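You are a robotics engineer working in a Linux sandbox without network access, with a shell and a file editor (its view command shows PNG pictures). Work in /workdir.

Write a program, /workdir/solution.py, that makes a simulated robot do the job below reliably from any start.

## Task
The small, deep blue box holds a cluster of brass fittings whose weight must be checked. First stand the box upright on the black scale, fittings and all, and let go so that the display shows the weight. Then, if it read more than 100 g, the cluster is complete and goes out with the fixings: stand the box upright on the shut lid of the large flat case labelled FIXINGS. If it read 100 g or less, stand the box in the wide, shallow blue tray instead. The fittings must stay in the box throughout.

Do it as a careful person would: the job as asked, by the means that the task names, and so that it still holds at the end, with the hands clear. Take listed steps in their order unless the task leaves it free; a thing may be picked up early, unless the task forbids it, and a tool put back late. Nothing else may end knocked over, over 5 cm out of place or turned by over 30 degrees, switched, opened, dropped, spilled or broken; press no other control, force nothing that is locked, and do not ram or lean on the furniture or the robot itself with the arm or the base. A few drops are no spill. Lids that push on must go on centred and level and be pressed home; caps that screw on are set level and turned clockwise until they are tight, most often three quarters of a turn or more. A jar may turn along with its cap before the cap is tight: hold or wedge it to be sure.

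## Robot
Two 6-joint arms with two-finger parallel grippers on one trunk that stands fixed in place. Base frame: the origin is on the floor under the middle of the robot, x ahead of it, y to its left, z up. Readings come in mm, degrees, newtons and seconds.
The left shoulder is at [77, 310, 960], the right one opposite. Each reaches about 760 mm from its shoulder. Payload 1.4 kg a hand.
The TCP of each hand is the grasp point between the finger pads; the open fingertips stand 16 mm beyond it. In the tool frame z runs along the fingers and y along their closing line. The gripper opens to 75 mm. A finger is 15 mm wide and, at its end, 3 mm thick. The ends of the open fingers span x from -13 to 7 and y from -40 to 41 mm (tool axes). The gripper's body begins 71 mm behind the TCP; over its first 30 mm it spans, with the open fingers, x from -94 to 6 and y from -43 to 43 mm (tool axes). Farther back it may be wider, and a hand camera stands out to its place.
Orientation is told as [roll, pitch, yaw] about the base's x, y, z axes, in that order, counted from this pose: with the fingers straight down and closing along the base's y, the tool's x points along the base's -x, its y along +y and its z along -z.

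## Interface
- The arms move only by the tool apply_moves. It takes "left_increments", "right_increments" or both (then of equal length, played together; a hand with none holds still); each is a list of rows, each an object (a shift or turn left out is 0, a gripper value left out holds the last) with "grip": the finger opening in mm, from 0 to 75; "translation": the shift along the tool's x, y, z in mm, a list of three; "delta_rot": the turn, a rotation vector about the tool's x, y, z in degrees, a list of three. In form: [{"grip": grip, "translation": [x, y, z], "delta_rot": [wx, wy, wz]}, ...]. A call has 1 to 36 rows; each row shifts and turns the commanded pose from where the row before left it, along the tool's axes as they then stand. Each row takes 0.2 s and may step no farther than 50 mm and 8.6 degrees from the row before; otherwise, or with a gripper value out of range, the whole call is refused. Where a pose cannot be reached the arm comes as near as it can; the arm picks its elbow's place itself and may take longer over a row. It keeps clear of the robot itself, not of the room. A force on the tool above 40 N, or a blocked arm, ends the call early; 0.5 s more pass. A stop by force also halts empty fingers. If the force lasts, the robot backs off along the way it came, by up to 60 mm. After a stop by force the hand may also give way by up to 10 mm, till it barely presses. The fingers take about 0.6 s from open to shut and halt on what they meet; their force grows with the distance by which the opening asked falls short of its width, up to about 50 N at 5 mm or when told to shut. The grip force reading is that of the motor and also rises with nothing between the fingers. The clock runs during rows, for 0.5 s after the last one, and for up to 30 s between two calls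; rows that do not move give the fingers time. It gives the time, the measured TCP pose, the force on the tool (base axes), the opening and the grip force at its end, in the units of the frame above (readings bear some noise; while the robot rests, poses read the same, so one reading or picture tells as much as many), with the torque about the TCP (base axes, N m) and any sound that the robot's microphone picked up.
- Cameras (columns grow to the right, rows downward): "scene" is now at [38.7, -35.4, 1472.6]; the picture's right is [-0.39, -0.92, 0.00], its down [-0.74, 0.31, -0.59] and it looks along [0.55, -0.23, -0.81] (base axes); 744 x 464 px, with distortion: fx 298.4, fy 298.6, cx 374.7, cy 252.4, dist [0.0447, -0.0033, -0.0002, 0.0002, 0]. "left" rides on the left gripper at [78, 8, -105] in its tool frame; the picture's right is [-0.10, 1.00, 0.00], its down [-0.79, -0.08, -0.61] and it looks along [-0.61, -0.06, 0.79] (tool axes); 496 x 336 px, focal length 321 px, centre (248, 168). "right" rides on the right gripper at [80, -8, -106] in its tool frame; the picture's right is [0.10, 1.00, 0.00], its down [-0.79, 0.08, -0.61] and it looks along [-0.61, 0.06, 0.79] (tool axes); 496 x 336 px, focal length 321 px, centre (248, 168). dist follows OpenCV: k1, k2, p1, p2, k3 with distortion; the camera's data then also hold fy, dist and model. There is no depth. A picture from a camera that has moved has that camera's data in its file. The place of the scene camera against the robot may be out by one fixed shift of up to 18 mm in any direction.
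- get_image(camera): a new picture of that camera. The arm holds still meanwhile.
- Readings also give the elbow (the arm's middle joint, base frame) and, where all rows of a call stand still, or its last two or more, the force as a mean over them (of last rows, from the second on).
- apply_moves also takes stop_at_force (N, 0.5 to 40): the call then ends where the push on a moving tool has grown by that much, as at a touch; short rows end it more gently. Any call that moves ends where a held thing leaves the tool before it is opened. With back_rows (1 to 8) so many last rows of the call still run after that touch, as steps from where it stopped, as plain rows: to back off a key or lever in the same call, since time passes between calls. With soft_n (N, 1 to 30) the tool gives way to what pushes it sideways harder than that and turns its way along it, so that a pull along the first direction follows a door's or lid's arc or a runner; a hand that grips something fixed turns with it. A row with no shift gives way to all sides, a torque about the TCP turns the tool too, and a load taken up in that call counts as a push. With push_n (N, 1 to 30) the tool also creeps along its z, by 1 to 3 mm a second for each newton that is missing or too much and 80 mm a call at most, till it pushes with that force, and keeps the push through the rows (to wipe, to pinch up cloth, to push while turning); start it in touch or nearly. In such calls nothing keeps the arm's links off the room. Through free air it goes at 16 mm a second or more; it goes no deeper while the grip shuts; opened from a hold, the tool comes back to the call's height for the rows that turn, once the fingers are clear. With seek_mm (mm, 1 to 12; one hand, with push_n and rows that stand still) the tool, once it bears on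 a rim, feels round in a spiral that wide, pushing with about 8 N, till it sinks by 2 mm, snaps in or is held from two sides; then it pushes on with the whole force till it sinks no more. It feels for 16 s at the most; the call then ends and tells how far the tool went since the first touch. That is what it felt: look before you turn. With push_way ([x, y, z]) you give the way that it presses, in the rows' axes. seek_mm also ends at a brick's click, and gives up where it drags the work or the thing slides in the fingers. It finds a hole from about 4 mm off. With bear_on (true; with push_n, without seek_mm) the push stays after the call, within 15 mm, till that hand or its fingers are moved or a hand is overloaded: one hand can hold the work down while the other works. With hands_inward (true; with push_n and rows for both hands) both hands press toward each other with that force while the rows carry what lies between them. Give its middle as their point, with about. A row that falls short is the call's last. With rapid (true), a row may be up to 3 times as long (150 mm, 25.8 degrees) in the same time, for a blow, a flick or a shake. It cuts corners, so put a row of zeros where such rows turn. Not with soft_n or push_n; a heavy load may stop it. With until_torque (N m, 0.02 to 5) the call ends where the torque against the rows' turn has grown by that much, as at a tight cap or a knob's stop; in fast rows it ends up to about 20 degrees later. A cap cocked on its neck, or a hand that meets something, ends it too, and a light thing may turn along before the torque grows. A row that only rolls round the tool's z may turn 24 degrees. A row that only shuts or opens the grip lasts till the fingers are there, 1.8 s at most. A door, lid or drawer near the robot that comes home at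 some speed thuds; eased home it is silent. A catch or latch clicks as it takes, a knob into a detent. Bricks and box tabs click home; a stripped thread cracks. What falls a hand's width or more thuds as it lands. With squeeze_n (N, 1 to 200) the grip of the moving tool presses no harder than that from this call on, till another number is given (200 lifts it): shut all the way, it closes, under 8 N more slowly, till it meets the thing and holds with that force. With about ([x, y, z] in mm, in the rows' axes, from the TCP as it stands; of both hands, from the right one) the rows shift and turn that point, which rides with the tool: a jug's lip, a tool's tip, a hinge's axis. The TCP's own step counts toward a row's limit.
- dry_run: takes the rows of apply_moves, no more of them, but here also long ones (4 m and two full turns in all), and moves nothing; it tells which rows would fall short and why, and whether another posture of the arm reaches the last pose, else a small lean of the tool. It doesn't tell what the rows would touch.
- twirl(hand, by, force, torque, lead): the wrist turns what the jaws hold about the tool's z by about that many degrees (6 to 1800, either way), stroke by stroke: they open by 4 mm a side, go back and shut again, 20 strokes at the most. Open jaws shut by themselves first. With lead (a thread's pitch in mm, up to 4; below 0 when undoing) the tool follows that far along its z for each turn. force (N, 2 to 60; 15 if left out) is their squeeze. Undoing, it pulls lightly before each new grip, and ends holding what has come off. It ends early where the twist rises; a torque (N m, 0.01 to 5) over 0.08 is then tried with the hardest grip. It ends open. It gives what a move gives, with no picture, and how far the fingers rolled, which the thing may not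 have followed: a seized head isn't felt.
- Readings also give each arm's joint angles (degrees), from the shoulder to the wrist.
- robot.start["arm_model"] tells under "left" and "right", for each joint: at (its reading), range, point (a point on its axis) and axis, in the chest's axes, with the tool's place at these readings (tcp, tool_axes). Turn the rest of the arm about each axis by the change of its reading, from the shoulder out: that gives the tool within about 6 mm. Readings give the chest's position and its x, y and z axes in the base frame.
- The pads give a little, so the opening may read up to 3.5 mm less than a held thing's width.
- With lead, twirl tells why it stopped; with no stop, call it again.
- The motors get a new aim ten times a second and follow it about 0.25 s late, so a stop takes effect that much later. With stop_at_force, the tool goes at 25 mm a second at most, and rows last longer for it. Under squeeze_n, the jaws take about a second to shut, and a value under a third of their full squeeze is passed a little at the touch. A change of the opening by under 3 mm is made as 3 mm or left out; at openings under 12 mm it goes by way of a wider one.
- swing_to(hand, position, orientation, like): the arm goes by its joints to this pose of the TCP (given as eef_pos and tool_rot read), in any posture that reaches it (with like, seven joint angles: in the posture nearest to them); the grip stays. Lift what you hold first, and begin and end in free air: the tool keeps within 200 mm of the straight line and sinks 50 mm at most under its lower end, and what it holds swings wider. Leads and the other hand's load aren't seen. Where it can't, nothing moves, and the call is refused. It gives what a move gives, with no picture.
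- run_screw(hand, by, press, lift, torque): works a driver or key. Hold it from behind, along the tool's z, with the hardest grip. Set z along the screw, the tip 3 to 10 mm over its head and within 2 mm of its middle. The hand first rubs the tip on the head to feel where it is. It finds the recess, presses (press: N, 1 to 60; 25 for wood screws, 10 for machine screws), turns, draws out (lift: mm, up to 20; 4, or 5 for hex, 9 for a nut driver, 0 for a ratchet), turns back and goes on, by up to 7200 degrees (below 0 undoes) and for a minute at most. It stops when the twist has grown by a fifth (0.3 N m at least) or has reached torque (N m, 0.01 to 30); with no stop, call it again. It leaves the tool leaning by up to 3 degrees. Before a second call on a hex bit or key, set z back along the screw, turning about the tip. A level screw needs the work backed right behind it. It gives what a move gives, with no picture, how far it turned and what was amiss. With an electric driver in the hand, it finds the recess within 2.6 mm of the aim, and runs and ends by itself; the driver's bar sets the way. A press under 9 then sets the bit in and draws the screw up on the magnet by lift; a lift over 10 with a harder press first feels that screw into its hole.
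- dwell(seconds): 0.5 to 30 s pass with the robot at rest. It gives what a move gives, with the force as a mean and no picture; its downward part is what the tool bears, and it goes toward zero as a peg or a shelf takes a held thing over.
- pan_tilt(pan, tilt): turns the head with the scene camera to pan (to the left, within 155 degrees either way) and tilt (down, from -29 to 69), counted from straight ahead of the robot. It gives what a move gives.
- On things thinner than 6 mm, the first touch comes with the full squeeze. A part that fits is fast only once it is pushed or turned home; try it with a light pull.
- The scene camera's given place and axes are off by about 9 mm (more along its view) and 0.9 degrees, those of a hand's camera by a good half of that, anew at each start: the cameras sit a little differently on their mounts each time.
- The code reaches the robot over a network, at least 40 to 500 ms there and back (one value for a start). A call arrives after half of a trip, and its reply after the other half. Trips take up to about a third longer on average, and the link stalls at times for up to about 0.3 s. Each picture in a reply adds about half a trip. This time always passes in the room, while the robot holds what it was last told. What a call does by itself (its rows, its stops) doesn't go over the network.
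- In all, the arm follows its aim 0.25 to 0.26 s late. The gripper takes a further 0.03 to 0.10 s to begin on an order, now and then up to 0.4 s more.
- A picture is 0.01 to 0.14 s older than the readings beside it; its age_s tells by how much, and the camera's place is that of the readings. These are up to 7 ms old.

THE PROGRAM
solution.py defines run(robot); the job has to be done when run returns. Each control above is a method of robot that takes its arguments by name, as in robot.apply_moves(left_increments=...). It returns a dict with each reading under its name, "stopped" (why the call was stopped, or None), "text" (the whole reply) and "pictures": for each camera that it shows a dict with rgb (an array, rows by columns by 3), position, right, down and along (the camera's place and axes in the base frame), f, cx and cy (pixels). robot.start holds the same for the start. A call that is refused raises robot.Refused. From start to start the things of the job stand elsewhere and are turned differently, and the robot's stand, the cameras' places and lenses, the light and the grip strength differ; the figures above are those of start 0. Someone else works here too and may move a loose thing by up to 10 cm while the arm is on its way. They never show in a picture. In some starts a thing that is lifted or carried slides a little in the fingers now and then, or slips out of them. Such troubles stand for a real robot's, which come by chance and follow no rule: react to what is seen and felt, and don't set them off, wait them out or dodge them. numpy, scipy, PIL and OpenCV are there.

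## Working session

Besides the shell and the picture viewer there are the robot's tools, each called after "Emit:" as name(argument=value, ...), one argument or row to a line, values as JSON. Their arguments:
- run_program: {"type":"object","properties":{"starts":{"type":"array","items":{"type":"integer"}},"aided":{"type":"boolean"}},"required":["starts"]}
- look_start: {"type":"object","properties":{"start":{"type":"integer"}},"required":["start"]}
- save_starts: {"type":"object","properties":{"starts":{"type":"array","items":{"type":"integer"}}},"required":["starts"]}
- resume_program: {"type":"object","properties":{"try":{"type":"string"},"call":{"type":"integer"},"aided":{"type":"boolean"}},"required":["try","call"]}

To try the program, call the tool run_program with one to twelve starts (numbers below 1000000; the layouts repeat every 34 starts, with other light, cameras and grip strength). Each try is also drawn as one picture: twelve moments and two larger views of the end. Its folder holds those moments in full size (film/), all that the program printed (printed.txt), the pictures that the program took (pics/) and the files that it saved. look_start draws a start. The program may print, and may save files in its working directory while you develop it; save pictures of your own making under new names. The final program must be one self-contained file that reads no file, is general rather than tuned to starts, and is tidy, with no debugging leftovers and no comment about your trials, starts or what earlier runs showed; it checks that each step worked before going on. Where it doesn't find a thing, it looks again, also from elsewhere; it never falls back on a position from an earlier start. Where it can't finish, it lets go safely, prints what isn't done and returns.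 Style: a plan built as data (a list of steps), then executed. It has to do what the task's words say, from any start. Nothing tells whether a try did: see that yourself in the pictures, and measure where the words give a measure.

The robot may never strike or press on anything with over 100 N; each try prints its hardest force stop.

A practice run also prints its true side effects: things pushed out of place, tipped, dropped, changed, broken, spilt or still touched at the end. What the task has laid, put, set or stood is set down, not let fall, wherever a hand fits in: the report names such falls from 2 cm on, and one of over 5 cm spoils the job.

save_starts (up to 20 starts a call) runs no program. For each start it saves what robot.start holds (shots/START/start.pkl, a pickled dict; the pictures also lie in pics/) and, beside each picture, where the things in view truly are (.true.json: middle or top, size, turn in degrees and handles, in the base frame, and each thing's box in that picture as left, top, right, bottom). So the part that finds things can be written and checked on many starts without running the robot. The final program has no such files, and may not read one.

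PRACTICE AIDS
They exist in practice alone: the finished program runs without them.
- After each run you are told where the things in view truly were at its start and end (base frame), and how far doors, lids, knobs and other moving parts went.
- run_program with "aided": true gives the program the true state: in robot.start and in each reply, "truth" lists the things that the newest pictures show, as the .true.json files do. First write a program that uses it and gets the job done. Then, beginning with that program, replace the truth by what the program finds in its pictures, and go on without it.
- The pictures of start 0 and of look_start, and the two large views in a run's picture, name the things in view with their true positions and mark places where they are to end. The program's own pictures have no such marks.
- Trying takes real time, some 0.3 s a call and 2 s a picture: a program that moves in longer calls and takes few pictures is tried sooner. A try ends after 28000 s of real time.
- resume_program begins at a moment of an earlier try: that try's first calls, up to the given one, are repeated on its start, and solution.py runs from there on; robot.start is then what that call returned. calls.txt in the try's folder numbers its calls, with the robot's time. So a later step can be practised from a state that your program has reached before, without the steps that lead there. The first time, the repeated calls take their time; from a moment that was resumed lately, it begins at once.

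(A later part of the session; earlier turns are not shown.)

Emit:
run_program(
  starts=[5,9,16,17,19,22,28,31],
  aided=true,
)

```text
start 5: the program ran to its end; ended at 207 s after 141 calls; force stops 0; side effects: none; picture: runs/010_start5/film.png
truly, at the start (base frame, mm): junction box middle [551.0, 99.0, 770.0], turned 135.0 degrees; mixing scale middle [676.0, 197.0, 744.0], turned 38.0 degrees; organizer lid middle [610.0, -297.0, 799.0], turned to -0.0 degrees (shut 0.0, open 110.0); organizer latch middle [439.0, -227.0, 794.0], turned to -0.0 degrees (shut 0.0, open 70.0); abrasive disc middle [343.0, -138.0, 766.0], turned 135.0 degrees; abrasive disc carton middle [325.0, -163.0, 750.0], turned -135.0 degrees; masking tape roll middle [435.0, -46.0, 759.0], turned 135.0 degrees; wire nut middle [477.0, -322.0, 751.0], turned -177.0 degrees; corner bracket middle [534.0, -265.0, 759.0], turned 149.0 degrees; corner bracket middle [576.0, -223.0, 759.0], turned 164.0 degrees; screw organizer middle [609.0, -298.0, 766.0], turned -135.0 degrees; driver bit middle [675.0, -123.0, 742.0], turned 135.0 degrees; brass tee middle [562.0, 86.0, 746.0], turned 135.0 degrees; wire nut middle [590.0, -435.0, 751.0], turned 140.0 degrees; corner bracket middle [647.0, -378.0, 759.0], turned 142.0 degrees
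truly, at the end (base frame, mm): junction box middle [660.0, 208.0, 788.0], turned 171.0 degrees; mixing scale middle [676.0, 197.0, 744.0], turned 38.0 degrees; organizer lid middle [610.0, -297.0, 799.0], turned to -0.0 degrees (shut 0.0, open 110.0); wire nut middle [477.0, -322.0, 751.0], turned -177.0 degrees
truly, parts that move: organizer lid turns from 0 (shut) to 110 (open) degrees: -0 at the start, -0 to -0 on the way, -0 at the end; organizer latch turns from 0 (shut) to 70 (open) degrees: -0 at the start, -0 to -0 on the way, -0 at the end; mixing scale tare button slides from 0 (shut) to 2 (open) mm: -0 at the start, -0 to -0 on the way, -0 at the end
The scale reads 130 g.
Setback: the box is not between the fingers.
Setback: the box is not between the fingers.
Setback: the box is not between the fingers.
Setback: the box is not between the fingers.
Setback: the box is not between the fingers.
Stopped: it went amiss at every attempt. Not done: stand the box on the FIXINGS case

start 9: the program ran to its end; ended at 143 s after 87 calls; force stops 0; side effects: none; picture: runs/010_start9/film.png
truly, at the start (base frame, mm): junction box middle [551.0, 99.0, 770.0], turned 135.0 degrees; mixing scale middle [687.0, 196.0, 744.0], turned -51.0 degrees; organizer lid middle [610.0, -297.0, 799.0], turned to -0.0 degrees (shut 0.0, open 110.0); abrasive disc middle [343.0, -138.0, 766.0], turned 135.0 degrees; abrasive disc carton middle [325.0, -163.0, 750.0], turned -135.0 degrees; masking tape roll middle [435.0, -46.0, 759.0], turned 135.0 degrees; organizer latch middle [439.0, -227.0, 794.0], turned to -0.0 degrees (shut 0.0, open 70.0); brass tee middle [562.0, 86.0, 746.0], turned 135.0 degrees; wire nut middle [477.0, -322.0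, 751.0], turned -177.0 degrees; corner bracket middle [534.0, -265.0, 759.0], turned 149.0 degrees; corner bracket middle [576.0, -223.0, 759.0], turned 164.0 degrees; mixing scale tare button middle [655.0, 99.0, 754.0], slid to -0.0 (shut 0.0, open 2.0); screw organizer middle [609.0, -298.0, 766.0], turned -135.0 degrees
truly, at the end (base frame, mm): junction box middle [567.0, -247.0, 845.0], turned 135.0 degrees; mixing scale middle [687.0, 196.0, 744.0], turned -51.0 degrees; organizer lid middle [610.0, -297.0, 799.0], turned to -0.0 degrees (shut 0.0, open 110.0); wire nut middle [435.0, -364.0, 751.0], turned 168.0 degrees; wire nut middle [548.0, -477.0, 751.0], turned -179.0 degrees
truly, parts that move: organizer lid turns from 0 (shut) to 110 (open) degrees: -0 at the start, -0 to -0 on the way, -0 at the end; organizer latch turns from 0 (shut) to 70 (open) degrees: -0 at the start, -0 to -0 on the way, -0 at the end; mixing scale tare button slides from 0 (shut) to 2 (open) mm: -0 at the start, -0 to -0 on the way, -0 at the end
The scale reads 130 g.
Done.

start 16: the program ran to its end; ended at 208 s after 131 calls; force stops 0; side effects: none; picture: runs/010_start16/film.png
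truly, at the start (base frame, mm): junction box middle [586.0, 135.0, 770.0], turned 135.0 degrees; mixing scale middle [754.0, 218.0, 744.0], turned 32.0 degrees; organizer lid middle [645.0, -261.0, 799.0], turned to -0.0 degrees (shut 0.0, open 110.0); abrasive disc middle [378.0, -103.0, 766.0], turned 135.0 degrees; abrasive disc carton middle [361.0, -127.0, 750.0], turned -135.0 degrees; organizer latch middle [474.0, -191.0, 794.0], turned to -0.0 degrees (shut 0.0, open 70.0); masking tape roll middle [470.0, -11.0, 759.0], turned 135.0 degrees; wire nut middle [513.0, -286.0, 751.0], turned -177.0 degrees
truly, at the end (base frame, mm): junction box middle [755.0, 230.0, 788.0], turned 178.0 degrees; mixing scale middle [754.0, 218.0, 744.0], turned 32.0 degrees; organizer lid middle [645.0, -261.0, 799.0], turned to -0.0 degrees (shut 0.0, open 110.0)
truly, parts that move: organizer lid turns from 0 (shut) to 110 (open) degrees: -0 at the start, -0 to -0 on the way, -0 at the end; organizer latch turns from 0 (shut) to 70 (open) degrees: -0 at the start, -0 to -0 on the way, -0 at the end; mixing scale tare button slides from 0 (shut) to 2 (open) mm: -0 at the start, -0 to -0 on the way, -0 at the end
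The scale reads 130 g.
Setback: no upright box is to be seen.
Setback: the box is not between the fingers.
Setback: the box is not between the fingers.
Setback: the box is not between the fingers.
Setback: the box is not between the fingers.
Stopped: it went amiss at every attempt. Not done: stand the box on the FIXINGS case

start 17: the program ran to its end; ended at 132 s after 92 calls; force stops 0; side effects: none; picture: runs/010_start17/film.png
truly, at the start (base frame, mm): junction box middle [586.0, 135.0, 770.0], turned 135.0 degrees; mixing scale middle [721.0, 276.0, 744.0], turned -136.0 degrees; organizer lid middle [645.0, -261.0, 799.0], turned to -0.0 degrees (shut 0.0, open 110.0); abrasive disc middle [378.0, -103.0, 766.0], turned 135.0 degrees; abrasive disc carton middle [361.0, -127.0, 750.0], turned -135.0 degrees; organizer latch middle [474.0, -191.0, 794.0], turned to -0.0 degrees (shut 0.0, open 70.0); masking tape roll middle [470.0, -11.0, 759.0], turned 135.0 degrees; wire nut middle [513.0, -286.0, 751.0], turned -177.0 degrees; mixing scale tare button middle [621.0, 300.0, 754.0], slid to -0.0 (shut 0.0, open 2.0); corner bracket middle [569.0, -230.0, 759.0], turned 149.0 degrees
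truly, at the end (base frame, mm): junction box middle [617.0, -220.0, 845.0], turned 136.0 degrees; mixing scale middle [721.0, 276.0, 744.0], turned -136.0 degrees; organizer lid middle [645.0, -261.0, 799.0], turned to -0.0 degrees (shut 0.0, open 110.0)
truly, parts that move: organizer lid turns from 0 (shut) to 110 (open) degrees: -0 at the start, -0 to -0 on the way, -0 at the end; organizer latch turns from 0 (shut) to 70 (open) degrees: -0 at the start, -0 to -0 on the way, -0 at the end; mixing scale tare button slides from 0 (shut) to 2 (open) mm: -0 at the start, -0 to -0 on the way, -0 at the end
The scale reads 130 g.
Done.

start 19: the program ran to its end; ended at 186 s after 129 calls; force stops 0; side effects: none; picture: runs/010_start19/film.png
truly, at the start (base frame, mm): junction box middle [516.0, 64.0, 770.0], turned 135.0 degrees; mixing scale middle [682.0, 127.0, 744.0], turned 63.0 degrees; organizer lid middle [575.0, -332.0, 799.0], turned to -0.0 degrees (shut 0.0, open 110.0); abrasive disc middle [308.0, -173.0, 766.0], turned 135.0 degrees; abrasive disc carton middle [290.0, -198.0, 750.0], turned -135.0 degrees; masking tape roll middle [400.0, -81.0, 759.0], turned 135.0 degrees; organizer latch middle [403.0, -262.0, 794.0], turned to -0.0 degrees (shut 0.0, open 70.0); brass elbow middle [495.0, 81.0, 746.0], turned 135.0 degrees; brass tee middle [527.0, 51.0, 746.0], turned 135.0 degrees; wire nut middle [442.0, -357.0, 751.0], turned -177.0 degrees; corner bracket middle [499.0, -301.0, 759.0], turned 149.0 degrees; corner bracket middle [541.0, -258.0, 759.0], turned 164.0 degrees; screw organizer middle [574.0, -334.0, 766.0], turned -135.0 degrees
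truly, at the end (base frame, mm): junction box middle [567.0, -310.0, 845.0], turned 179.0 degrees; mixing scale middle [682.0, 127.0, 744.0], turned 63.0 degrees; organizer lid middle [575.0, -332.0, 799.0], turned to -0.0 degrees (shut 0.0, open 110.0); wire nut middle [513.0, -513.0, 751.0], turned -179.0 degrees; wire nut middle [442.0, -357.0, 751.0], turned -177.0 degrees; organizer latch middle [403.0, -262.0, 794.0], turned to -0.0 degrees (shut 0.0, open 70.0); wire nut middle [555.0, -470.0, 751.0], turned 140.0 degrees
truly, parts that move: organizer lid turns from 0 (shut) to 110 (open) degrees: -0 at the start, -0 to -0 on the way, -0 at the end; organizer latch turns from 0 (shut) to 70 (open) degrees: -0 at the start, -0 to -0 on the way, -0 at the end; mixing scale tare button slides from 0 (shut) to 2 (open) mm: -0 at the start, -0 to -0 on the way, -0 at the end
The scale reads 130 g.
Setback: the box does not stand well on the lid.
Done.

start 22: the program ran to its end; ended at 202 s after 138 calls; force stops 0; side effects: jbox was dropped, not set down; junction box was let fall 6 cm into its place; picture: runs/010_start22/film.png
truly, at the start (base frame, mm): junction box middle [551.0, 99.0, 770.0], turned 135.0 degrees; mixing scale middle [675.0, 165.0, 744.0], turned -136.0 degrees; organizer lid middle [610.0, -297.0, 799.0], turned to -0.0 degrees (shut 0.0, open 110.0); abrasive disc middle [343.0, -138.0, 766.0], turned 135.0 degrees; abrasive disc carton middle [325.0, -163.0, 750.0], turned -135.0 degrees; organizer latch middle [439.0, -227.0, 794.0], turned to -0.0 degrees (shut 0.0, open 70.0); masking tape roll middle [435.0, -46.0, 759.0], turned 135.0 degrees; wire nut middle [477.0, -322.0, 751.0], turned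 -177.0 degrees; corner bracket middle [576.0, -223.0, 759.0], turned 164.0 degrees; brass tee middle [562.0, 86.0, 746.0], turned 135.0 degrees; screw organizer middle [609.0, -298.0, 766.0], turned -135.0 degrees
truly, at the end (base frame, mm): junction box middle [635.0, 146.0, 788.0], turned 173.0 degrees; mixing scale middle [675.0, 165.0, 744.0], turned -135.0 degrees; organizer lid middle [610.0, -297.0, 799.0], turned to -0.0 degrees (shut 0.0, open 110.0); wire nut middle [477.0, -322.0, 751.0], turned -177.0 degrees
truly, parts that move: organizer lid turns from 0 (shut) to 110 (open) degrees: -0 at the start, -0 to -0 on the way, -0 at the end; organizer latch turns from 0 (shut) to 70 (open) degrees: -0 at the start, -0 to -0 on the way, -0 at the end; mixing scale tare button slides from 0 (shut) to 2 (open) mm: -0 at the start, -0 to -0 on the way, -0 at the end
The scale reads 130 g.
Setback: the left arm was stopped: stopped in row 4 (left hand): the held thing left the tool; the commanded pose is now the measured one.
Setback: the box is not between the fingers.
Setback: the box is not between the fingers.
Setback: the box is not between the fingers.
Setback: the box is not between the fingers.
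Stopped: it went amiss at every attempt. Not done: stand the box on the FIXINGS case

start 28: the program ran to its end; ended at 182 s after 143 calls; force stops 0; side effects: none; picture: runs/010_start28/film.png
truly, at the start (base frame, mm): junction box middle [551.0, 99.0, 770.0], turned 135.0 degrees; mixing scale middle [728.0, 192.0, 744.0], turned 46.0 degrees; organizer lid middle [610.0, -297.0, 799.0], turned to -0.0 degrees (shut 0.0, open 110.0); abrasive disc middle [343.0, -138.0, 766.0], turned 135.0 degrees; abrasive disc carton middle [325.0, -163.0, 750.0], turned -135.0 degrees; organizer latch middle [439.0, -227.0, 794.0], turned to -0.0 degrees (shut 0.0, open 70.0); masking tape roll middle [435.0, -46.0, 759.0], turned 135.0 degrees; wire nut middle [477.0, -322.0, 751.0], turned -177.0 degrees; corner bracket middle [534.0, -265.0, 759.0], turned 149.0 degrees; corner bracket middle [576.0, -223.0, 759.0], turned 164.0 degrees; brass tee middle [562.0, 86.0, 746.0], turned 135.0 degrees; screw organizer middle [609.0, -298.0, 766.0], turned -135.0 degrees
truly, at the end (base frame, mm): junction box middle [594.0, -269.0, 845.0], turned -177.0 degrees; mixing scale middle [728.0, 192.0, 744.0], turned 46.0 degrees; organizer lid middle [610.0, -297.0, 799.0], turned to -0.0 degrees (shut 0.0, open 110.0); wire nut middle [477.0, -322.0, 751.0], turned -177.0 degrees
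truly, parts that move: organizer lid turns from 0 (shut) to 110 (open) degrees: -0 at the start, -0 to -0 on the way, -0 at the end; organizer latch turns from 0 (shut) to 70 (open) degrees: -0 at the start, -0 to -0 on the way, -0 at the end; mixing scale tare button slides from 0 (shut) to 2 (open) mm: -0 at the start, -0 to -0 on the way, -0 at the end
The scale reads 130 g.
Setback: the box is not between the fingers.
Setback: the box stands turned otherwise than it was seen.
Done.

start 31: the program ran to its end; ended at 136 s after 88 calls; force stops 0; side effects: none; picture: runs/010_start31/film.png
truly, at the start (base frame, mm): junction box middle [516.0, 64.0, 770.0], turned 135.0 degrees; mixing scale middle [640.0, 159.0, 744.0], turned 28.0 degrees; organizer lid middle [575.0, -332.0, 799.0], turned to -0.0 degrees (shut 0.0, open 110.0); abrasive disc middle [308.0, -173.0, 766.0], turned 135.0 degrees; abrasive disc carton middle [290.0, -198.0, 750.0], turned -135.0 degrees; masking tape roll middle [400.0, -81.0, 759.0], turned 135.0 degrees; organizer latch middle [403.0, -262.0, 794.0], turned to -0.0 degrees (shut 0.0, open 70.0); corner bracket middle [499.0, -301.0, 759.0], turned 149.0 degrees; wire nut middle [442.0, -357.0, 751.0], turned -177.0 degrees; brass tee middle [527.0, 51.0, 746.0], turned 135.0 degrees; brass elbow middle [495.0, 81.0, 746.0], turned 135.0 degrees; driver bit middle [640.0, -159.0, 742.0], turned 135.0 degrees; screw organizer middle [574.0, -334.0, 766.0], turned -135.0 degrees
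truly, at the end (base frame, mm): junction box middle [567.0, -261.0, 845.0], turned 129.0 degrees; mixing scale middle [640.0, 159.0, 744.0], turned 28.0 degrees; organizer lid middle [575.0, -332.0, 799.0], turned to -0.0 degrees (shut 0.0, open 110.0); wire nut middle [513.0, -513.0, 751.0], turned -179.0 degrees; wire nut middle [442.0, -357.0, 751.0], turned -177.0 degrees; organizer latch middle [403.0, -262.0, 794.0], turned to -0.0 degrees (shut 0.0, open 70.0); wire nut middle [555.0, -470.0, 751.0], turned 140.0 degrees; abrasive disc carton middle [290.0, -198.0, 750.0], turned -135.0 degrees
truly, parts that move: organizer lid turns from 0 (shut) to 110 (open) degrees: -0 at the start, -0 to -0 on the way, -0 at the end; organizer latch turns from 0 (shut) to 70 (open) degrees: -0 at the start, -0 to -0 on the way, -0 at the end; mixing scale tare button slides from 0 (shut) to 2 (open) mm: -0 at the start, -0 to -0 on the way, -0 at the end
The scale reads 130 g.
Done.
```

```bash
cd /workdir && cat runs/010_start5/dbg.txt | cut -c1-200 | grep -v "^[0-9]* follow" | sed -n 1,140p
```

```text
0 STEP calibrate
4 calibrate right [ 0.8 -1.2  8.1] 0.73
6 calibrate left [ 2.8 -2.2 -5.1] 0.96
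6 STEP survey
8 scale 0.84 [664.3 203.8 753. ] 40
8 lid 0.98 [ 608.4 -287.9  810. ] -135
8 head box 753.0 0.82 0.75 [534.8 104.2 753. ] 137
8 head box 810.0 0.72 0.48 [507.1  97.4 810. ] 157
8 head box 738.0 0.83 0.78 [546.5 107.4 738. ] 136
8 head box 735.0 0.84 0.94 [549.3 108.  735. ] 136
8 STEP choose_grasp
8 grasp left (array([-6.,  0., 52.]), 32) 16.4
8 STEP sight_box
11 coarse 0.71 [556.   87.5 735. ] -49.0
11 see box [552.3  93.9 735.9] -44.8 tip [-0. -0.] share 0.98 lean [ 0.9  2.6 -1.7]
11 offset [  3.1 -14.1   0. ] False
12 STEP grip_box
15 see box [551.   93.9 740.9] -44.8 tip [-0. -0.] share 1.0 lean [ 0.8  3.  -1.7]
20 in fingers 0.3 0 [ 0.6 -0.4  0.1  0.   0.1  0.3] 0.92 box [550.3  93.7 740.4] [  0.2   0.  -45.1]
20 at grip [-1.4 -0.9 -1.7] [-0.7  0.9 -1. ]
21 grip 57.4 49.5
21 STEP carry
21 goal [655.7 203.4 753. ] 0 [ 0. 18.  0.]
25 in fingers 0.3 0 [-0.4 -0.5  0.4 -0.4 -0.1 -0.2] 0.85 box [550.2  93.2 794.6] [  0.1   0.3 -44.7]
28 in fingers 0.3 0 [ 0.2 -0.1 -0.   0.4  0.  -0.1] 0.87 box [654.9 205.7 799.6] [-0.3  0.6 -9.3]
29 STEP stand_on
36 landed [659.6 205.9 759. ] [-0.5 -0.1 -9.2] [-4.9 -4.5 -2.9 -4.1 -1.   0. ] pressing [4.  3.1 9.9]
42 coarse 0.79 [662.9 207.2 753. ] -9.2
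42 see box [658.2 207.  757.3] -9.0 tip [-0.2  2.1] share 0.98 lean [ 0.8  3.1 -1.7]
42 STEP read_display
42 viewpoint 1.25 [712.8  99.6 910. ] [ 684.4  188.2 1011.6]
45 read 130 False
45 viewpoint 1.16 [684.8 112.2 930.6] [ 643.2  204.3 1024.2]
48 read 130 False
48 STEP survey
51 head box 753.0 0.79 1.0 [654.8 215.  753. ] 172
51 head box 810.0 0.83 0.71 [611.6 199.4 810. ] 178
51 head box 738.0 0.74 1.0 [667.7 219.5 738. ] 171
51 head box 735.0 0.72 1.0 [670.  220.4 735. ] 170
51 STEP choose_grasp
51 grasp left (array([-32.,   0.,  52.]), 66) 60.60000000000001
51 STEP sight_box
54 coarse 0.79 [661.7 204.2 753. ] -8.2
54 see box [660.6 204.9 757.9] -8.8 tip [-0.  0.] share 0.97 lean [ 0.1  2.1 -1.7]
54 offset [  5.8 -10.1   0. ] True
54 STEP grip_box
57 see box [654.7 205.8 762.7] -8.9 tip [-0. -0.] share 0.86 lean [-0.1  2.7 -1.2]
64 in fingers 0.3 0 [-1.2 -0.5 -1.  -0.   0.1  0.2] 0.44 box [654.  205.4 764.1] [ 0.2  0.  -8.9]
64 in fingers 0.3 4 [ 1.8 -0.4  0.5 -0.   0.   0.1] 0.49 box [654.2 205.4 756.9] [ 0.1  0.  -8.9]
64 in fingers 0.3 8 [-1.8 -0.4 -1.1 -0.   0.   0.1] 0.49 box [654.2 205.4 756.8] [ 0.1  0.  -8.9]
64 in fingers 0.3 12 [-5.5 -0.4 -2.7 -0.   0.   0.1] 0.49 box [654.2 205.4 756.8] [ 0.1  0.  -8.9]
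64 in fingers 0.3 16 [-0.3 -0.4 -0.6  0.1 -0.   0.1] 0.49 box [654.2 205.3 747.3] [ 0.  -0.  -8.9]
64 in fingers 0.3 -4 [ 2.5 -0.5  0.6 -0.1  0.1  0.2] 0.44 box [654.  205.4 764.2] [ 0.2  0.  -8.9]
64 in fingers 8 0 [-1.4  0.3  4.4  0.1  7.3 -0.8] 0.53 box [652.1 205.8 758.7] [-0.2  7.3 -8.6]
64 in fingers 8 4 [-0.3  0.3  3.9  0.4  5.7 -0.8] 0.52 box [652.3 205.4 754.5] [-0.4  5.8 -8.9]
64 in fingers 8 8 [-4.   0.4  2.5  0.4  5.6 -0.8] 0.52 box [652.3 205.4 754.5] [-0.5  5.6 -8.9]
64 in fingers 8 12 [-7.7  0.4  1.1  0.3  5.2 -0.8] 0.51 box [652.5 205.4 754.7] [-0.4  5.3 -8.9]
64 in fingers 8 16 [ 0.5 -0.7 -2.6 -0.3 -4.7  0.7] 0.52 box [657.5 205.4 750.1] [ 0.4 -4.7 -8.9]
64 in fingers 8 -4 [ 2.4  0.3  5.4  0.   7.2 -0.7] 0.53 box [652.2 205.8 758.8] [-0.1  7.2 -8.6]
64 at grip [ 0.1 -0.3  1.1] None
64 SETBACK the box is not between the fingers
66 STEP survey
69 head box 753.0 0.79 1.0 [654.9 215.  753. ] 172
69 head box 810.0 0.82 0.73 [611.8 199.5 810. ] 178
69 head box 738.0 0.73 1.0 [667.3 219.5 738. ] 171
69 head box 735.0 0.73 1.0 [670.  220.4 735. ] 171
69 STEP choose_grasp
69 grasp left (array([-32.,   0.,  52.]), 66) 60.60000000000001
69 STEP sight_box
72 coarse 0.77 [660.7 204.9 753. ] -8.2
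72 see box [660.9 205.1 757.6] -9.0 tip [0. 0.] share 0.98 lean [ 0.   2.1 -1.6]
72 offset [  6. -10.   0.] True
72 STEP grip_box
75 see box [657.4 205.9 762.9] -9.0 tip [-0. -0.] share 0.84 lean [-0.3  2.6 -0.8]
82 in fingers 0.3 0 [-0.2 -1.2 -3.2 -0.2  0.1  0.4] 0.46 box [654.4 205.8 764.5] [ 0.5  0.  -9. ]
82 in fingers 0.3 4 [ 4.5 -1.1 -1.  -0.   0.   0.3] 0.48 box [654.5 205.6 755.2] [ 0.3  0.  -9.1]
82 in fingers 0.3 8 [ 0.9 -1.1 -2.6 -0.1  0.   0.3] 0.49 box [654.6 205.6 755.2] [ 0.3  0.  -9. ]
82 in fingers 0.3 12 [-2.7 -1.1 -4.4 -0.   0.   0.2] 0.48 box [654.4 205.6 755.2] [ 0.2  0.  -9. ]
82 in fingers 0.3 16 [ 2.  -1.1 -2.3 -0.1 -0.   0.3] 0.5 box [654.4 205.8 746.1] [ 0.3 -0.  -8.9]
82 in fingers 0.3 -4 [ 3.5 -1.2 -1.6 -0.2  0.1  0.4] 0.45 box [654.4 205.8 764.5] [ 0.5  0.  -8.9]
82 in fingers 8 0 [-0.5 -0.7  0.2  0.1  5.3 -0.2] 0.47 box [652.8 205.9 760.5] [ 0.2  5.3 -9. ]
82 in fingers 8 4 [ 2.8 -0.7  1.3  0.4  4.6 -0.3] 0.47 box [652.8 205.6 753.4] [-0.   4.6 -9.2]
82 in fingers 8 8 [-0.6 -0.7 -0.4  0.4  4.2 -0.3] 0.44 box [652.8 205.6 753.4] [-0.1  4.2 -9.2]
82 in fingers 8 12 [-4.5 -0.7 -1.6  0.4  4.4 -0.3] 0.45 box [652.7 205.6 753.3] [-0.1  4.4 -9.2]
82 in fingers 8 16 [ 2.2 -1.3 -3.9 -0.4 -4.6  0.9] 0.51 box [658.1 205.8 749.4] [ 0.6 -4.6 -8.9]
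82 in fingers 8 -4 [ 3.2 -0.7  1.4  0.1  4.9 -0.2] 0.45 box [653.1 205.8 760.8] [ 0.1  4.9 -8.9]
82 at grip [-1.4 -0.4 -1.1] None
82 SETBACK the box is not between the fingers
84 STEP survey
87 head box 753.0 0.81 1.0 [654.9 215.1 753. ] 172
87 head box 810.0 0.83 0.75 [611.  199.2 810. ] 178
87 head box 738.0 0.75 1.0 [667.5 219.5 738. ] 171
87 head box 735.0 0.74 1.0 [670.  220.4 735. ] 170
87 STEP choose_grasp
87 grasp left (array([-32.,   0.,  52.]), 66) 60.60000000000001
87 STEP sight_box
90 coarse 0.74 [660.9 205.1 753. ] -8.3
90 see box [660.6 204.8 758. ] -9.2 tip [0. 0.] share 0.97 lean [ 0.1  2.1 -1.3]
90 offset [  5.7 -10.2   0. ] True
90 STEP grip_box
93 see box [657.3 205.3 763.1] -9.1 tip [-0. -0.] share 0.85 lean [-0.1  2.6 -0.8]
100 in fingers 0.3 0 [-0.1 -0.7 -3.1 -0.2  0.1  0.5] 0.45 box [654.5 205.6 764.5] [ 0.6  0.  -9.1]
100 in fingers 0.3 4 [ 3.5 -0.6 -1.4  0.1  0.   0.4] 0.49 box [654.5 205.3 756.5] [ 0.3  0.  -9.3]
100 in fingers 0.3 8 [ 0.1 -0.7 -3.   0.1  0.   0.4] 0.5 box [654.5 205.3 756.3] [ 0.3  0.  -9.3]
100 in fingers 0.3 12 [-3.7 -0.7 -4.6  0.1  0.   0.4] 0.48 box [654.5 205.3 756.3] [ 0.3  0.  -9.3]
100 in fingers 0.3 16 [ 0.9 -0.7 -2.8 -0.2 -0.   0.4] 0.51 box [654.5 205.6 747.5] [ 0.4 -0.1 -9. ]
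100 in fingers 0.3 -4 [ 3.5 -0.7 -1.4 -0.2  0.1  0.5] 0.45 box [654.5 205.5 764.5] [ 0.6  0.  -9.1]
100 in fingers 8 0 [-0.1 -0.1  1.4 -0.2  6.3 -0.4] 0.51 box [652.8 205.9 759.5] [ 0.2  6.3 -8.7]
100 in fingers 8 4 [ 2.6 -0.3  0.4  0.4  3.3 -0.1] 0.46 box [653.3 205.3 754.8] [ 0.   3.3 -9.4]
100 in fingers 8 8 [-0.3 -0.6 -2.2  0.2  1.4  0.2] 0.49 box [653.8 205.3 755.5] [ 0.2  1.4 -9.4]
100 in fingers 8 12 [-3.7 -0.7 -4.1  0.3  0.9  0.4] 0.5 box [654.  205.3 755.7] [ 0.3  0.9 -9.4]
100 in fingers 8 16 [ 2.2 -0.9 -4.2 -0.6 -5.1  1. ] 0.56 box [658.4 205.7 750. ] [ 0.7 -5.1 -8.9]
100 in fingers 8 -4 [ 3.6 -0.1  2.6 -0.2  6.  -0.3] 0.52 box [653.1 205.9 759.7] [ 0.3  6.  -8.7]
100 at grip [ 0.1 -0.4 -0.6] None
100 SETBACK the box is not between the fingers
102 STEP survey
105 head box 753.0 0.79 1.0 [654.8 215.1 753. ] 172
105 head box 810.0 0.82 0.69 [611.9 199.4 810. ] 178
105 head box 738.0 0.73 1.0 [667.5 219.5 738. ] 171
105 head box 735.0 0.72 1.0 [670.3 220.5 735. ] 170
105 STEP choose_grasp
105 grasp left (array([-32.,   0.,  52.]), 66) 60.60000000000001
105 STEP sight_box
108 coarse 0.76 [663.3 204.1 753. ] -8.3
108 see box [660.8 204.5 757.7] -9.2 tip [0. 0.] share 0.97 lean [ 0.4  2.1 -1.3]
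108 offset [  6.  -10.6   0. ] True
108 STEP grip_box
111 see box [656.9 205.5 762.8] -9.4 tip [-0. -0.] share 0.85 lean [-0.1  2.9 -0.7]
118 in fingers 0.3 0 [-0.5 -0.3 -3.3 -0.3  0.1  0.4] 0.46 box [653.8 205.7 764.5] [ 0.5  0.  -9.3]
118 in fingers 0.3 4 [ 3.  -0.3 -1.7  0.1  0.   0.4] 0.52 box [653.9 205.4 756.6] [ 0.3  0.  -9.6]
118 in fingers 0.3 8 [-0.6 -0.3 -3.3  0.1  0.   0.4] 0.52 box [653.8 205.4 756.6] [ 0.3  0.  -9.6]
118 in fingers 0.3 12 [-4.3 -0.3 -4.9  0.1  0.   0.4] 0.52 box [653.8 205.4 756.6] [ 0.3  0.  -9.6]
118 in fingers 0.3 16 [ 0.4 -0.3 -3.1 -0.2 -0.   0.4] 0.52 box [653.7 205.7 747.6] [ 0.4 -0.  -9.4]
118 in fingers 0.3 -4 [ 3.2 -0.3 -1.7 -0.3  0.1  0.4] 0.47 box [653.8 205.7 764.5] [ 0.5  0.  -9.3]
118 in fingers 8 0 [-0.4  0.3  1.7 -0.3  6.9 -0.3] 0.54 box [651.9 206.2 759.2] [ 0.4  6.9 -8.9]
118 in fingers 8 4 [ 2.9 -0.2 -1.2  0.1  1.1  0.4] 0.52 box [653.3 205.5 756.1] [ 0.4  1.1 -9.6]
118 in fingers 8 8 [-2.2  0.3 -0.3  0.4  4.7 -0.3] 0.48 box [652.2 205.5 754.6] [-0.   4.7 -9.6]
118 in fingers 8 12 [-4.5 -0.3 -4.4  0.1  1.   0.4] 0.51 box [653.3 205.5 756.1] [ 0.4  1.  -9.6]
118 in fingers 8 16 [ 2.1 -0.5 -3.9 -0.6 -4.5  1. ] 0.54 box [657.7 205.8 749.1] [ 0.8 -4.6 -9.2]
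118 in fingers 8 -4 [ 3.4  0.3  2.8 -0.3  6.7 -0.3] 0.53 box [652.  206.2 759.2] [ 0.4  6.7 -8.9]
```

```bash
cd /workdir && cat tr.py t15.py ld.py; ls runs/010_start5/pics | head -80 | tr '\n' ' '
```

```text
import pickle,sys
log=pickle.load(open(sys.argv[1]+'/log.pkl','rb'))
last=None
for i,(n,k,r) in enumerate(log):
    t=[(x['centre'],x.get('yaw'),x.get('tilt')) for x in r.get('truth',[]) if x['name']=='junction box']
    if t and t!=last: print(i,n,t,r.get('left_eef_pos',''))
    last=t or last
exec(open('ld.py').read())
run=sys.argv[1]; log=pickle.load(open(run+'/log.pkl','rb'))
class R:
    def __init__(s): s.start=log[0][2]; s.i=0
    def dwell(s,**k): return log[s.i-1][2]
    def get_image(s,**k): return log[s.i][2]
r=R(); j=Job(r); h=j.hand
r.i=6; h.calibrate()
def draw(own,poses):
    im=np.ascontiguousarray(own.rgb[...,::-1])
    for p,c in zip(poses,((0,255,255),(0,0,255),(0,255,0))):
        for S in (BOX_SHAPE,BOX_MOUTH): cv2.polylines(im,[np.round(hull_of(own.project(p.place(S)))).astype(np.int32)],True,c,1)
    im[h.hidden()>0]//=2
    return im
ims=[]
h.lean=turn([-0.2,3,-1.1])
r.i=62; own=h.picture(); g=h.pose.inverse()@Pose.upright([656.3,204,763.1],-9.7); f=j.see_box_in_fingers(g); ims.append(draw(own,[g,f]))
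r.i=67; own=h.picture(); f2=j.see_box_in_fingers(g); ims.append(draw(own,[g,f2]))
cv2.imwrite('v/s1.png',cv2.resize(np.hstack(ims),None,fx=1.5,fy=1.5))
import pickle,glob,json,sys,time
exec(''.join(open(f).read() for f in ('src/a_head.py','src/b_vision.py','src/c_display.py','src/d_arm.py','src/e_job.py')))
np.set_printoptions(precision=2,suppress=True,linewidth=170)
dbg=print
def pics(run,cam='left'):
    log=pickle.load(open(run+'/log.pkl','rb'))
    return log,[(i,r['pictures'][cam]) for i,(n,k,r) in enumerate(log) if n=='get_image' and k['camera']==cam]
000_left.json 000_left.png 000_right.json 000_right.png 000_scene.json 000_scene.png 005_right.json 005_right.png 007_left.json 007_left.png 009_scene.json 009_scene.png 013_left.json 013_left.png 014_scene.json 014_scene.png 017_left.json 017_left.png 023_left.json 023_left.png 029_left.json 029_left.png 033_left.json 033_left.png 034_scene.json 034_scene.png 049_left.json 049_left.png 053_left.json 053_left.png 056_left.json 056_left.png 060_scene.json 060_scene.png 064_left.json 064_left.png 068_left.json 068_left.png 076_left.json 076_left.png 082_scene.json 082_scene.png 086_left.json 086_left.png 089_left.json 089_left.png 098_left.json 098_left.png 104_scene.json 104_scene.png 108_left.json 108_left.png 111_left.json 111_left.png 119_left.json 119_left.png 125_scene.json 125_scene.png 129_left.json 129_left.png 132_left.json 132_left.png 140_left.json 140_left.png 146_scene.json 146_scene.png 149_left.json 149_left.png 153_left.json 153_left.png 160_left.json 160_left.png 
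```

```bash
cd /workdir && python sheet.py v/s1.png 2 1.5 runs/010_start5/pics/068_left.png runs/010_start5/pics/076_left.png runs/010_start5/pics/023_left.png runs/010_start5/pics/029_left.png; cat sheet.py
```

```text
import cv2,sys,numpy as np
def sheet(files,out,cols=2,scale=1.0):
    ims=[]
    for f in files:
        im=cv2.imread(f)
        if scale!=1: im=cv2.resize(im,None,fx=scale,fy=scale,interpolation=cv2.INTER_CUBIC if scale>1 else cv2.INTER_AREA)
        cv2.putText(im,f[-40:],(4,14),0,0.45,(0,255,255),1)
        ims.append(im)
    h=max(i.shape[0] for i in ims);w=max(i.shape[1] for i in ims)
    rows=(len(ims)+cols-1)//cols
    S=np.zeros((rows*h,cols*w,3),np.uint8)
    for k,i in enumerate(ims):
        S[k//cols*h:k//cols*h+i.shape[0],k%cols*w:k%cols*w+i.shape[1]]=i
    cv2.imwrite(out,S)
if __name__=='__main__':
    sheet(sys.argv[4:],sys.argv[1],int(sys.argv[2]),float(sys.argv[3]))
```

View /workdir/v/s1.png

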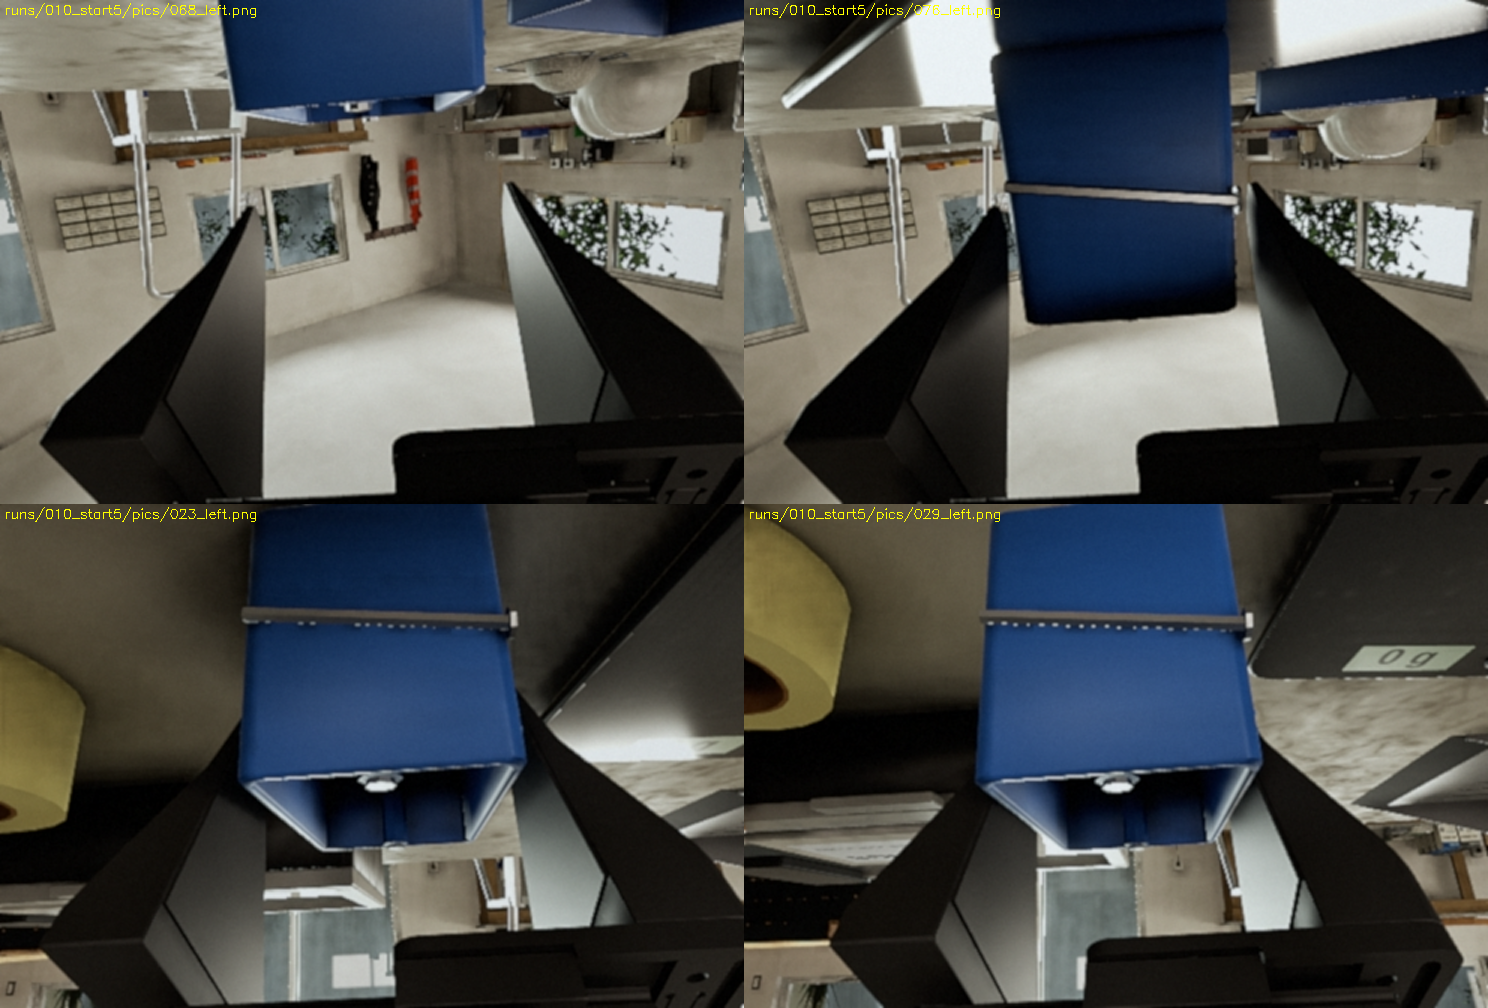

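```bash
cd /workdir && cat runs/010_start22/dbg.txt | cut -c1-170 | grep -v "^[0-9]* follow\|head box" | sed -n 1,75p; python tr.py runs/010_start22
```

```text
0 STEP calibrate
4 calibrate right [0.9 2.1 2.2] 0.8
6 calibrate left [ 7.9  2.3 -4.8] 0.92
6 STEP survey
8 scale 0.76 [667.2 152.6 753. ] -140
8 lid 0.98 [ 597.9 -305.4  810. ] -137
8 STEP choose_grasp
8 grasp left (array([-6.,  0., 52.]), 39) 19.200000000000003
8 STEP sight_box
11 coarse 0.74 [554.7  87.8 735. ] -51.3
11 see box [552.4  93.1 735. ] -47.1 tip [-0. -0.] share 0.97 lean [ 0.3  2.3 -1.8]
11 offset [ 2.8 -1.1  0. ] False
12 STEP grip_box
15 see box [554.2  97.8 739.3] -47.1 tip [ 0. -0.] share 0.96 lean [ 1.1  2.7 -2.4]
19 in fingers 0.3 0 [-1.1 -2.3  1.2 -0.3  0.3  0.6] 0.92 box [553.6  95.  739. ] [  0.7   0.  -47.4]
19 at grip [-0.9 -0.4 -1.4] [-2.5 -2.   0.5]
20 grip 57.3 57.4
20 STEP carry
20 goal [681.7 137.8 753. ] 0 [ 0. 18.  0.]
24 in fingers 0.3 0 [-0.8 -3.1 -2.9 -0.3 -0.   2.8] 0.33 box [552.5  98.3 793.9] [  1.9  -0.2 -49.7]
24 in fingers 0.3 4 [-3.4 -3.1 -6.2 -0.3 -0.   2.5] 0.37 box [552.5  98.4 794. ] [  1.7  -0.1 -49.5]
24 in fingers 0.3 8 [ 3.5 -1.5  2.1 -1.1 -0.1  0.9] 0.44 box [553.3  99.3 779.2] [  1.3   0.  -47.7]
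24 in fingers 0.3 12 [ 1.  -1.7 -1.  -1.1 -0.1  0.8] 0.44 box [553.3  99.3 779.2] [  1.3   0.  -47.7]
24 in fingers 0.3 16 [-1.5 -1.8 -4.  -1.  -0.1  0.8] 0.44 box [553.3  99.3 779.1] [  1.2   0.1 -47.7]
24 in fingers 0.3 -4 [ 1.6 -2.7  0.  -0.4 -0.   2.5] 0.32 box [552.5  98.4 794. ] [  1.8  -0.1 -49.5]
24 in fingers 8 0 [-0.9 -2.9 -3.5 -0.4 -0.5  2.4] 0.36 box [552.6  98.3 794.4] [  1.6  -0.5 -49.4]
24 in fingers 8 4 [-3.1 -2.9 -6.  -0.4 -0.2  2.3] 0.38 box [552.6  98.4 793.7] [  1.6  -0.2 -49.3]
24 in fingers 8 8 [ 0.6 -2.2  0.9 -1.7  2.5  1.5] 0.44 box [552.7 100.4 781.8] [  3.3   2.1 -47.9]
24 in fingers 8 12 [ 1.  -1.7 -1.  -1.  -0.2  0.8] 0.44 box [553.3  99.2 779.2] [  1.2  -0.  -47.7]
24 in fingers 8 16 [-1.3 -1.9 -4.1 -1.1 -0.3  0.9] 0.45 box [553.4  99.2 779.1] [  1.2  -0.2 -47.7]
24 in fingers 8 -4 [ 2.  -2.9  0.  -0.2 -0.8  2.8] 0.37 box [552.5  98.  793.9] [  1.5  -0.9 -49.8]
27 in fingers 0.3 0 [-1.4 -1.6 -4.8 -0.2 -0.3  1. ] 0.41 box [678.7 140.7 803. ] [  0.7   0.5 -15.2]
27 in fingers 0.3 4 [-3.9 -1.7 -7.9 -0.2 -0.3  1.1] 0.41 box [678.7 140.6 803. ] [  0.7   0.5 -15.3]
27 in fingers 0.3 8 [ 3.6 -0.9  1.7 -0.6 -0.1  0.4] 0.38 box [678.9 141.2 786.8] [  0.6   0.7 -14.4]
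27 in fingers 0.3 12 [ 1.3 -1.  -1.1 -0.8  0.   0.3] 0.36 box [678.9 141.3 786.4] [  0.7   0.8 -14.3]
27 in fingers 0.3 16 [ 5.1 -1.2  3.7 -0.4  0.1  0.8] 0.46 box [678.7 141.1 776.3] [  0.7   0.8 -15. ]
27 in fingers 0.3 -4 [ 1.1 -1.5 -1.6 -0.1 -0.3  1.1] 0.41 box [678.7 140.6 803. ] [  0.6   0.5 -15.3]
27 in fingers 8 0 [-0.3 -2.  -4.3 -0.1 -1.6  1.6] 0.45 box [679.3 140.2 802.1] [  0.8  -0.9 -15.7]
27 in fingers 8 4 [-2.7 -2.4 -7.5 -0.  -1.5  2. ] 0.44 box [679.1 140.1 802.2] [  1.   -0.8 -16.1]
27 in fingers 8 8 [ 3.9 -0.9  3.3 -0.9  1.2  0.4] 0.4 box [678.3 141.6 785.2] [  1.    2.  -14.3]
27 in fingers 8 12 [ 1.3 -1.   0.1 -0.9  1.4  0.3] 0.41 box [678.1 141.7 785.3] [  0.9   2.2 -14.2]
27 in fingers 8 16 [-0.8 -1.6  1.7 -0.6  5.9  1. ] 0.43 box [675.4 142.  781.2] [  1.6   6.6 -15. ]
27 in fingers 8 -4 [ 1.8 -2.  -1.2 -0.1 -1.3  1.9] 0.46 box [679.1 140.1 802.4] [  1.   -0.6 -16. ]
28 STEP stand_on
31 landed [697.4 136.3 791.8] [ -1.1  -3.  -14.4] [-0.6 -1.1] pressing [13.2 -0.2 26.1]
37 coarse 0.8 [692.9 133.7 753. ] -14.4
37 see box [689.3 134.9 757.6] -13.6 tip [-0.5  1.9] share 0.99 lean [ 1.1  2.9 -2.2]
37 STEP read_display
37 viewpoint 1.32 [608.9 231.  911.3] [ 536.5  153.1 1003.6]
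40 read 130 False
40 viewpoint 1.29 [630.8 227.8 910.4] [ 571.7  147.9 1010.3]
43 read 130 False
43 STEP survey
46 STEP choose_grasp
46 grasp left (array([-32.,   0.,  52.]), 60) 73.2
46 STEP sight_box
49 coarse 0.81 [684.8 133.6 753. ] -12.1
49 see box [686.6 133.5 757.1] -13.1 tip [-0.  0.] share 0.97 lean [ 0.2  1.6 -2.4]
49 offset [6.  2.5 0. ] True
49 STEP grip_box
52 see box [686.8 139.  760.5] -13.1 tip [ 0. -0.] share 0.82 lean [ 0.4  2.5 -2.6]
57 in fingers 0.3 0 [ 3.6 -1.3 -2.2 -0.5 -0.   0.4] 0.65 box [683.  139.3 758.4] [  0.6  -0.1 -12.9]
57 in fingers 0.3 4 [ 0.2 -1.3 -4.2 -0.4  0.   0.4] 0.65 box [683.  139.3 758.4] [  0.5  -0.1 -12.9]
57 in fingers 0.3 8 [-3.3 -1.3 -6.2 -0.5  0.   0.3] 0.66 box [683.  139.4 758.4] [  0.5  -0.  -12.9]
57 in fingers 0.3 12 [ 0.7 -1.3 -3.7 -0.2 -0.   0.4] 0.43 box [683.2 139.2 749.7] [  0.5  -0.1 -13.1]
57 in fingers 0.3 16 [ 2.6 -1.2 -2.7 -0.1 -0.1  0.4] 0.47 box [683.1 139.2 743.6] [  0.4  -0.1 -13.2]
57 in fingers 0.3 -4 [ 7.1 -1.2 -0.2 -0.5  0.   0.4] 0.65 box [683.  139.3 758.4] [  0.6  -0.1 -12.9]
57 in fingers 8 0 [ 3.6 -1.3 -2.1 -0.5  0.1  0.4] 0.65 box [683.  139.4 758.4] [  0.6   0.  -12.9]
57 in fingers 8 4 [ 0.1 -1.3 -4.1 -0.5  0.2  0.4] 0.66 box [682.9 139.4 758.3] [  0.6   0.1 -12.9]
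57 in fingers 8 8 [-3.3 -1.3 -6.1 -0.5  0.1  0.4] 0.65 box [682.9 139.4 758.3] [  0.6   0.1 -12.9]
57 in fingers 8 12 [ 2.1 -1.2 -3.3 -0.3 -1.3  0.4] 0.44 box [684.2 139.  749.1] [  0.4  -1.4 -13.1]
57 in fingers 8 16 [ 2.4 -1.2 -3.2 -0.2 -1.1  0.4] 0.47 box [683.9 139.1 744.6] [  0.3  -1.1 -13.2]
57 in fingers 8 -4 [ 7.1 -1.2 -0.2 -0.5  0.1  0.4] 0.66 box [683.  139.3 758.4] [  0.6  -0.  -12.9]
57 at grip [-0.8  0.8 -2.3] [ 1.2 -1.8 -2.5]
58 grip 57.3 56.8
0 start [([551.0, 99.0, 770.0], 135.0, 0)] [265.5, 459.4, 961.9]
20 apply_moves [([552.0, 100.0, 770.0], 135.0, 0)] [549.7, 102.2, 790.0]
21 apply_moves [([540.0, 104.0, 770.0], 135.0, 0)] [540.5, 106.5, 823.7]
22 apply_moves [([550.0, 101.0, 788.0], 135.0, 2)] [549.1, 104.2, 841.6]
25 apply_moves [([678.0, 141.0, 795.0], 168.0, 2)] [673.2, 143.0, 849.3]
28 get_image [([679.0, 141.0, 795.0], 168.0, 2)] 
29 apply_moves [([692.0, 137.0, 791.0], 168.0, 3)] [685.2, 139.7, 843.8]
30 apply_moves [([692.0, 137.0, 790.0], 168.0, 2)] [686.0, 139.8, 843.2]
31 apply_moves [([693.0, 137.0, 789.0], 168.0, 1)] [686.9, 139.6, 842.1]
32 apply_moves [([685.0, 139.0, 789.0], 168.0, 1)] [680.8, 140.9, 843.6]
33 apply_moves [([685.0, 139.0, 788.0], 168.0, 0)] [680.6, 141.8, 842.9]
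58 apply_moves [([685.0, 140.0, 788.0], 168.0, 0)] [654.8, 147.5, 809.6]
59 apply_moves [([674.0, 144.0, 845.0], 168.0, 4)] [645.2, 149.5, 870.8]
60 apply_moves [([635.0, 146.0, 788.0], 173.0, 0)] [660.2, 145.0, 916.7]
```

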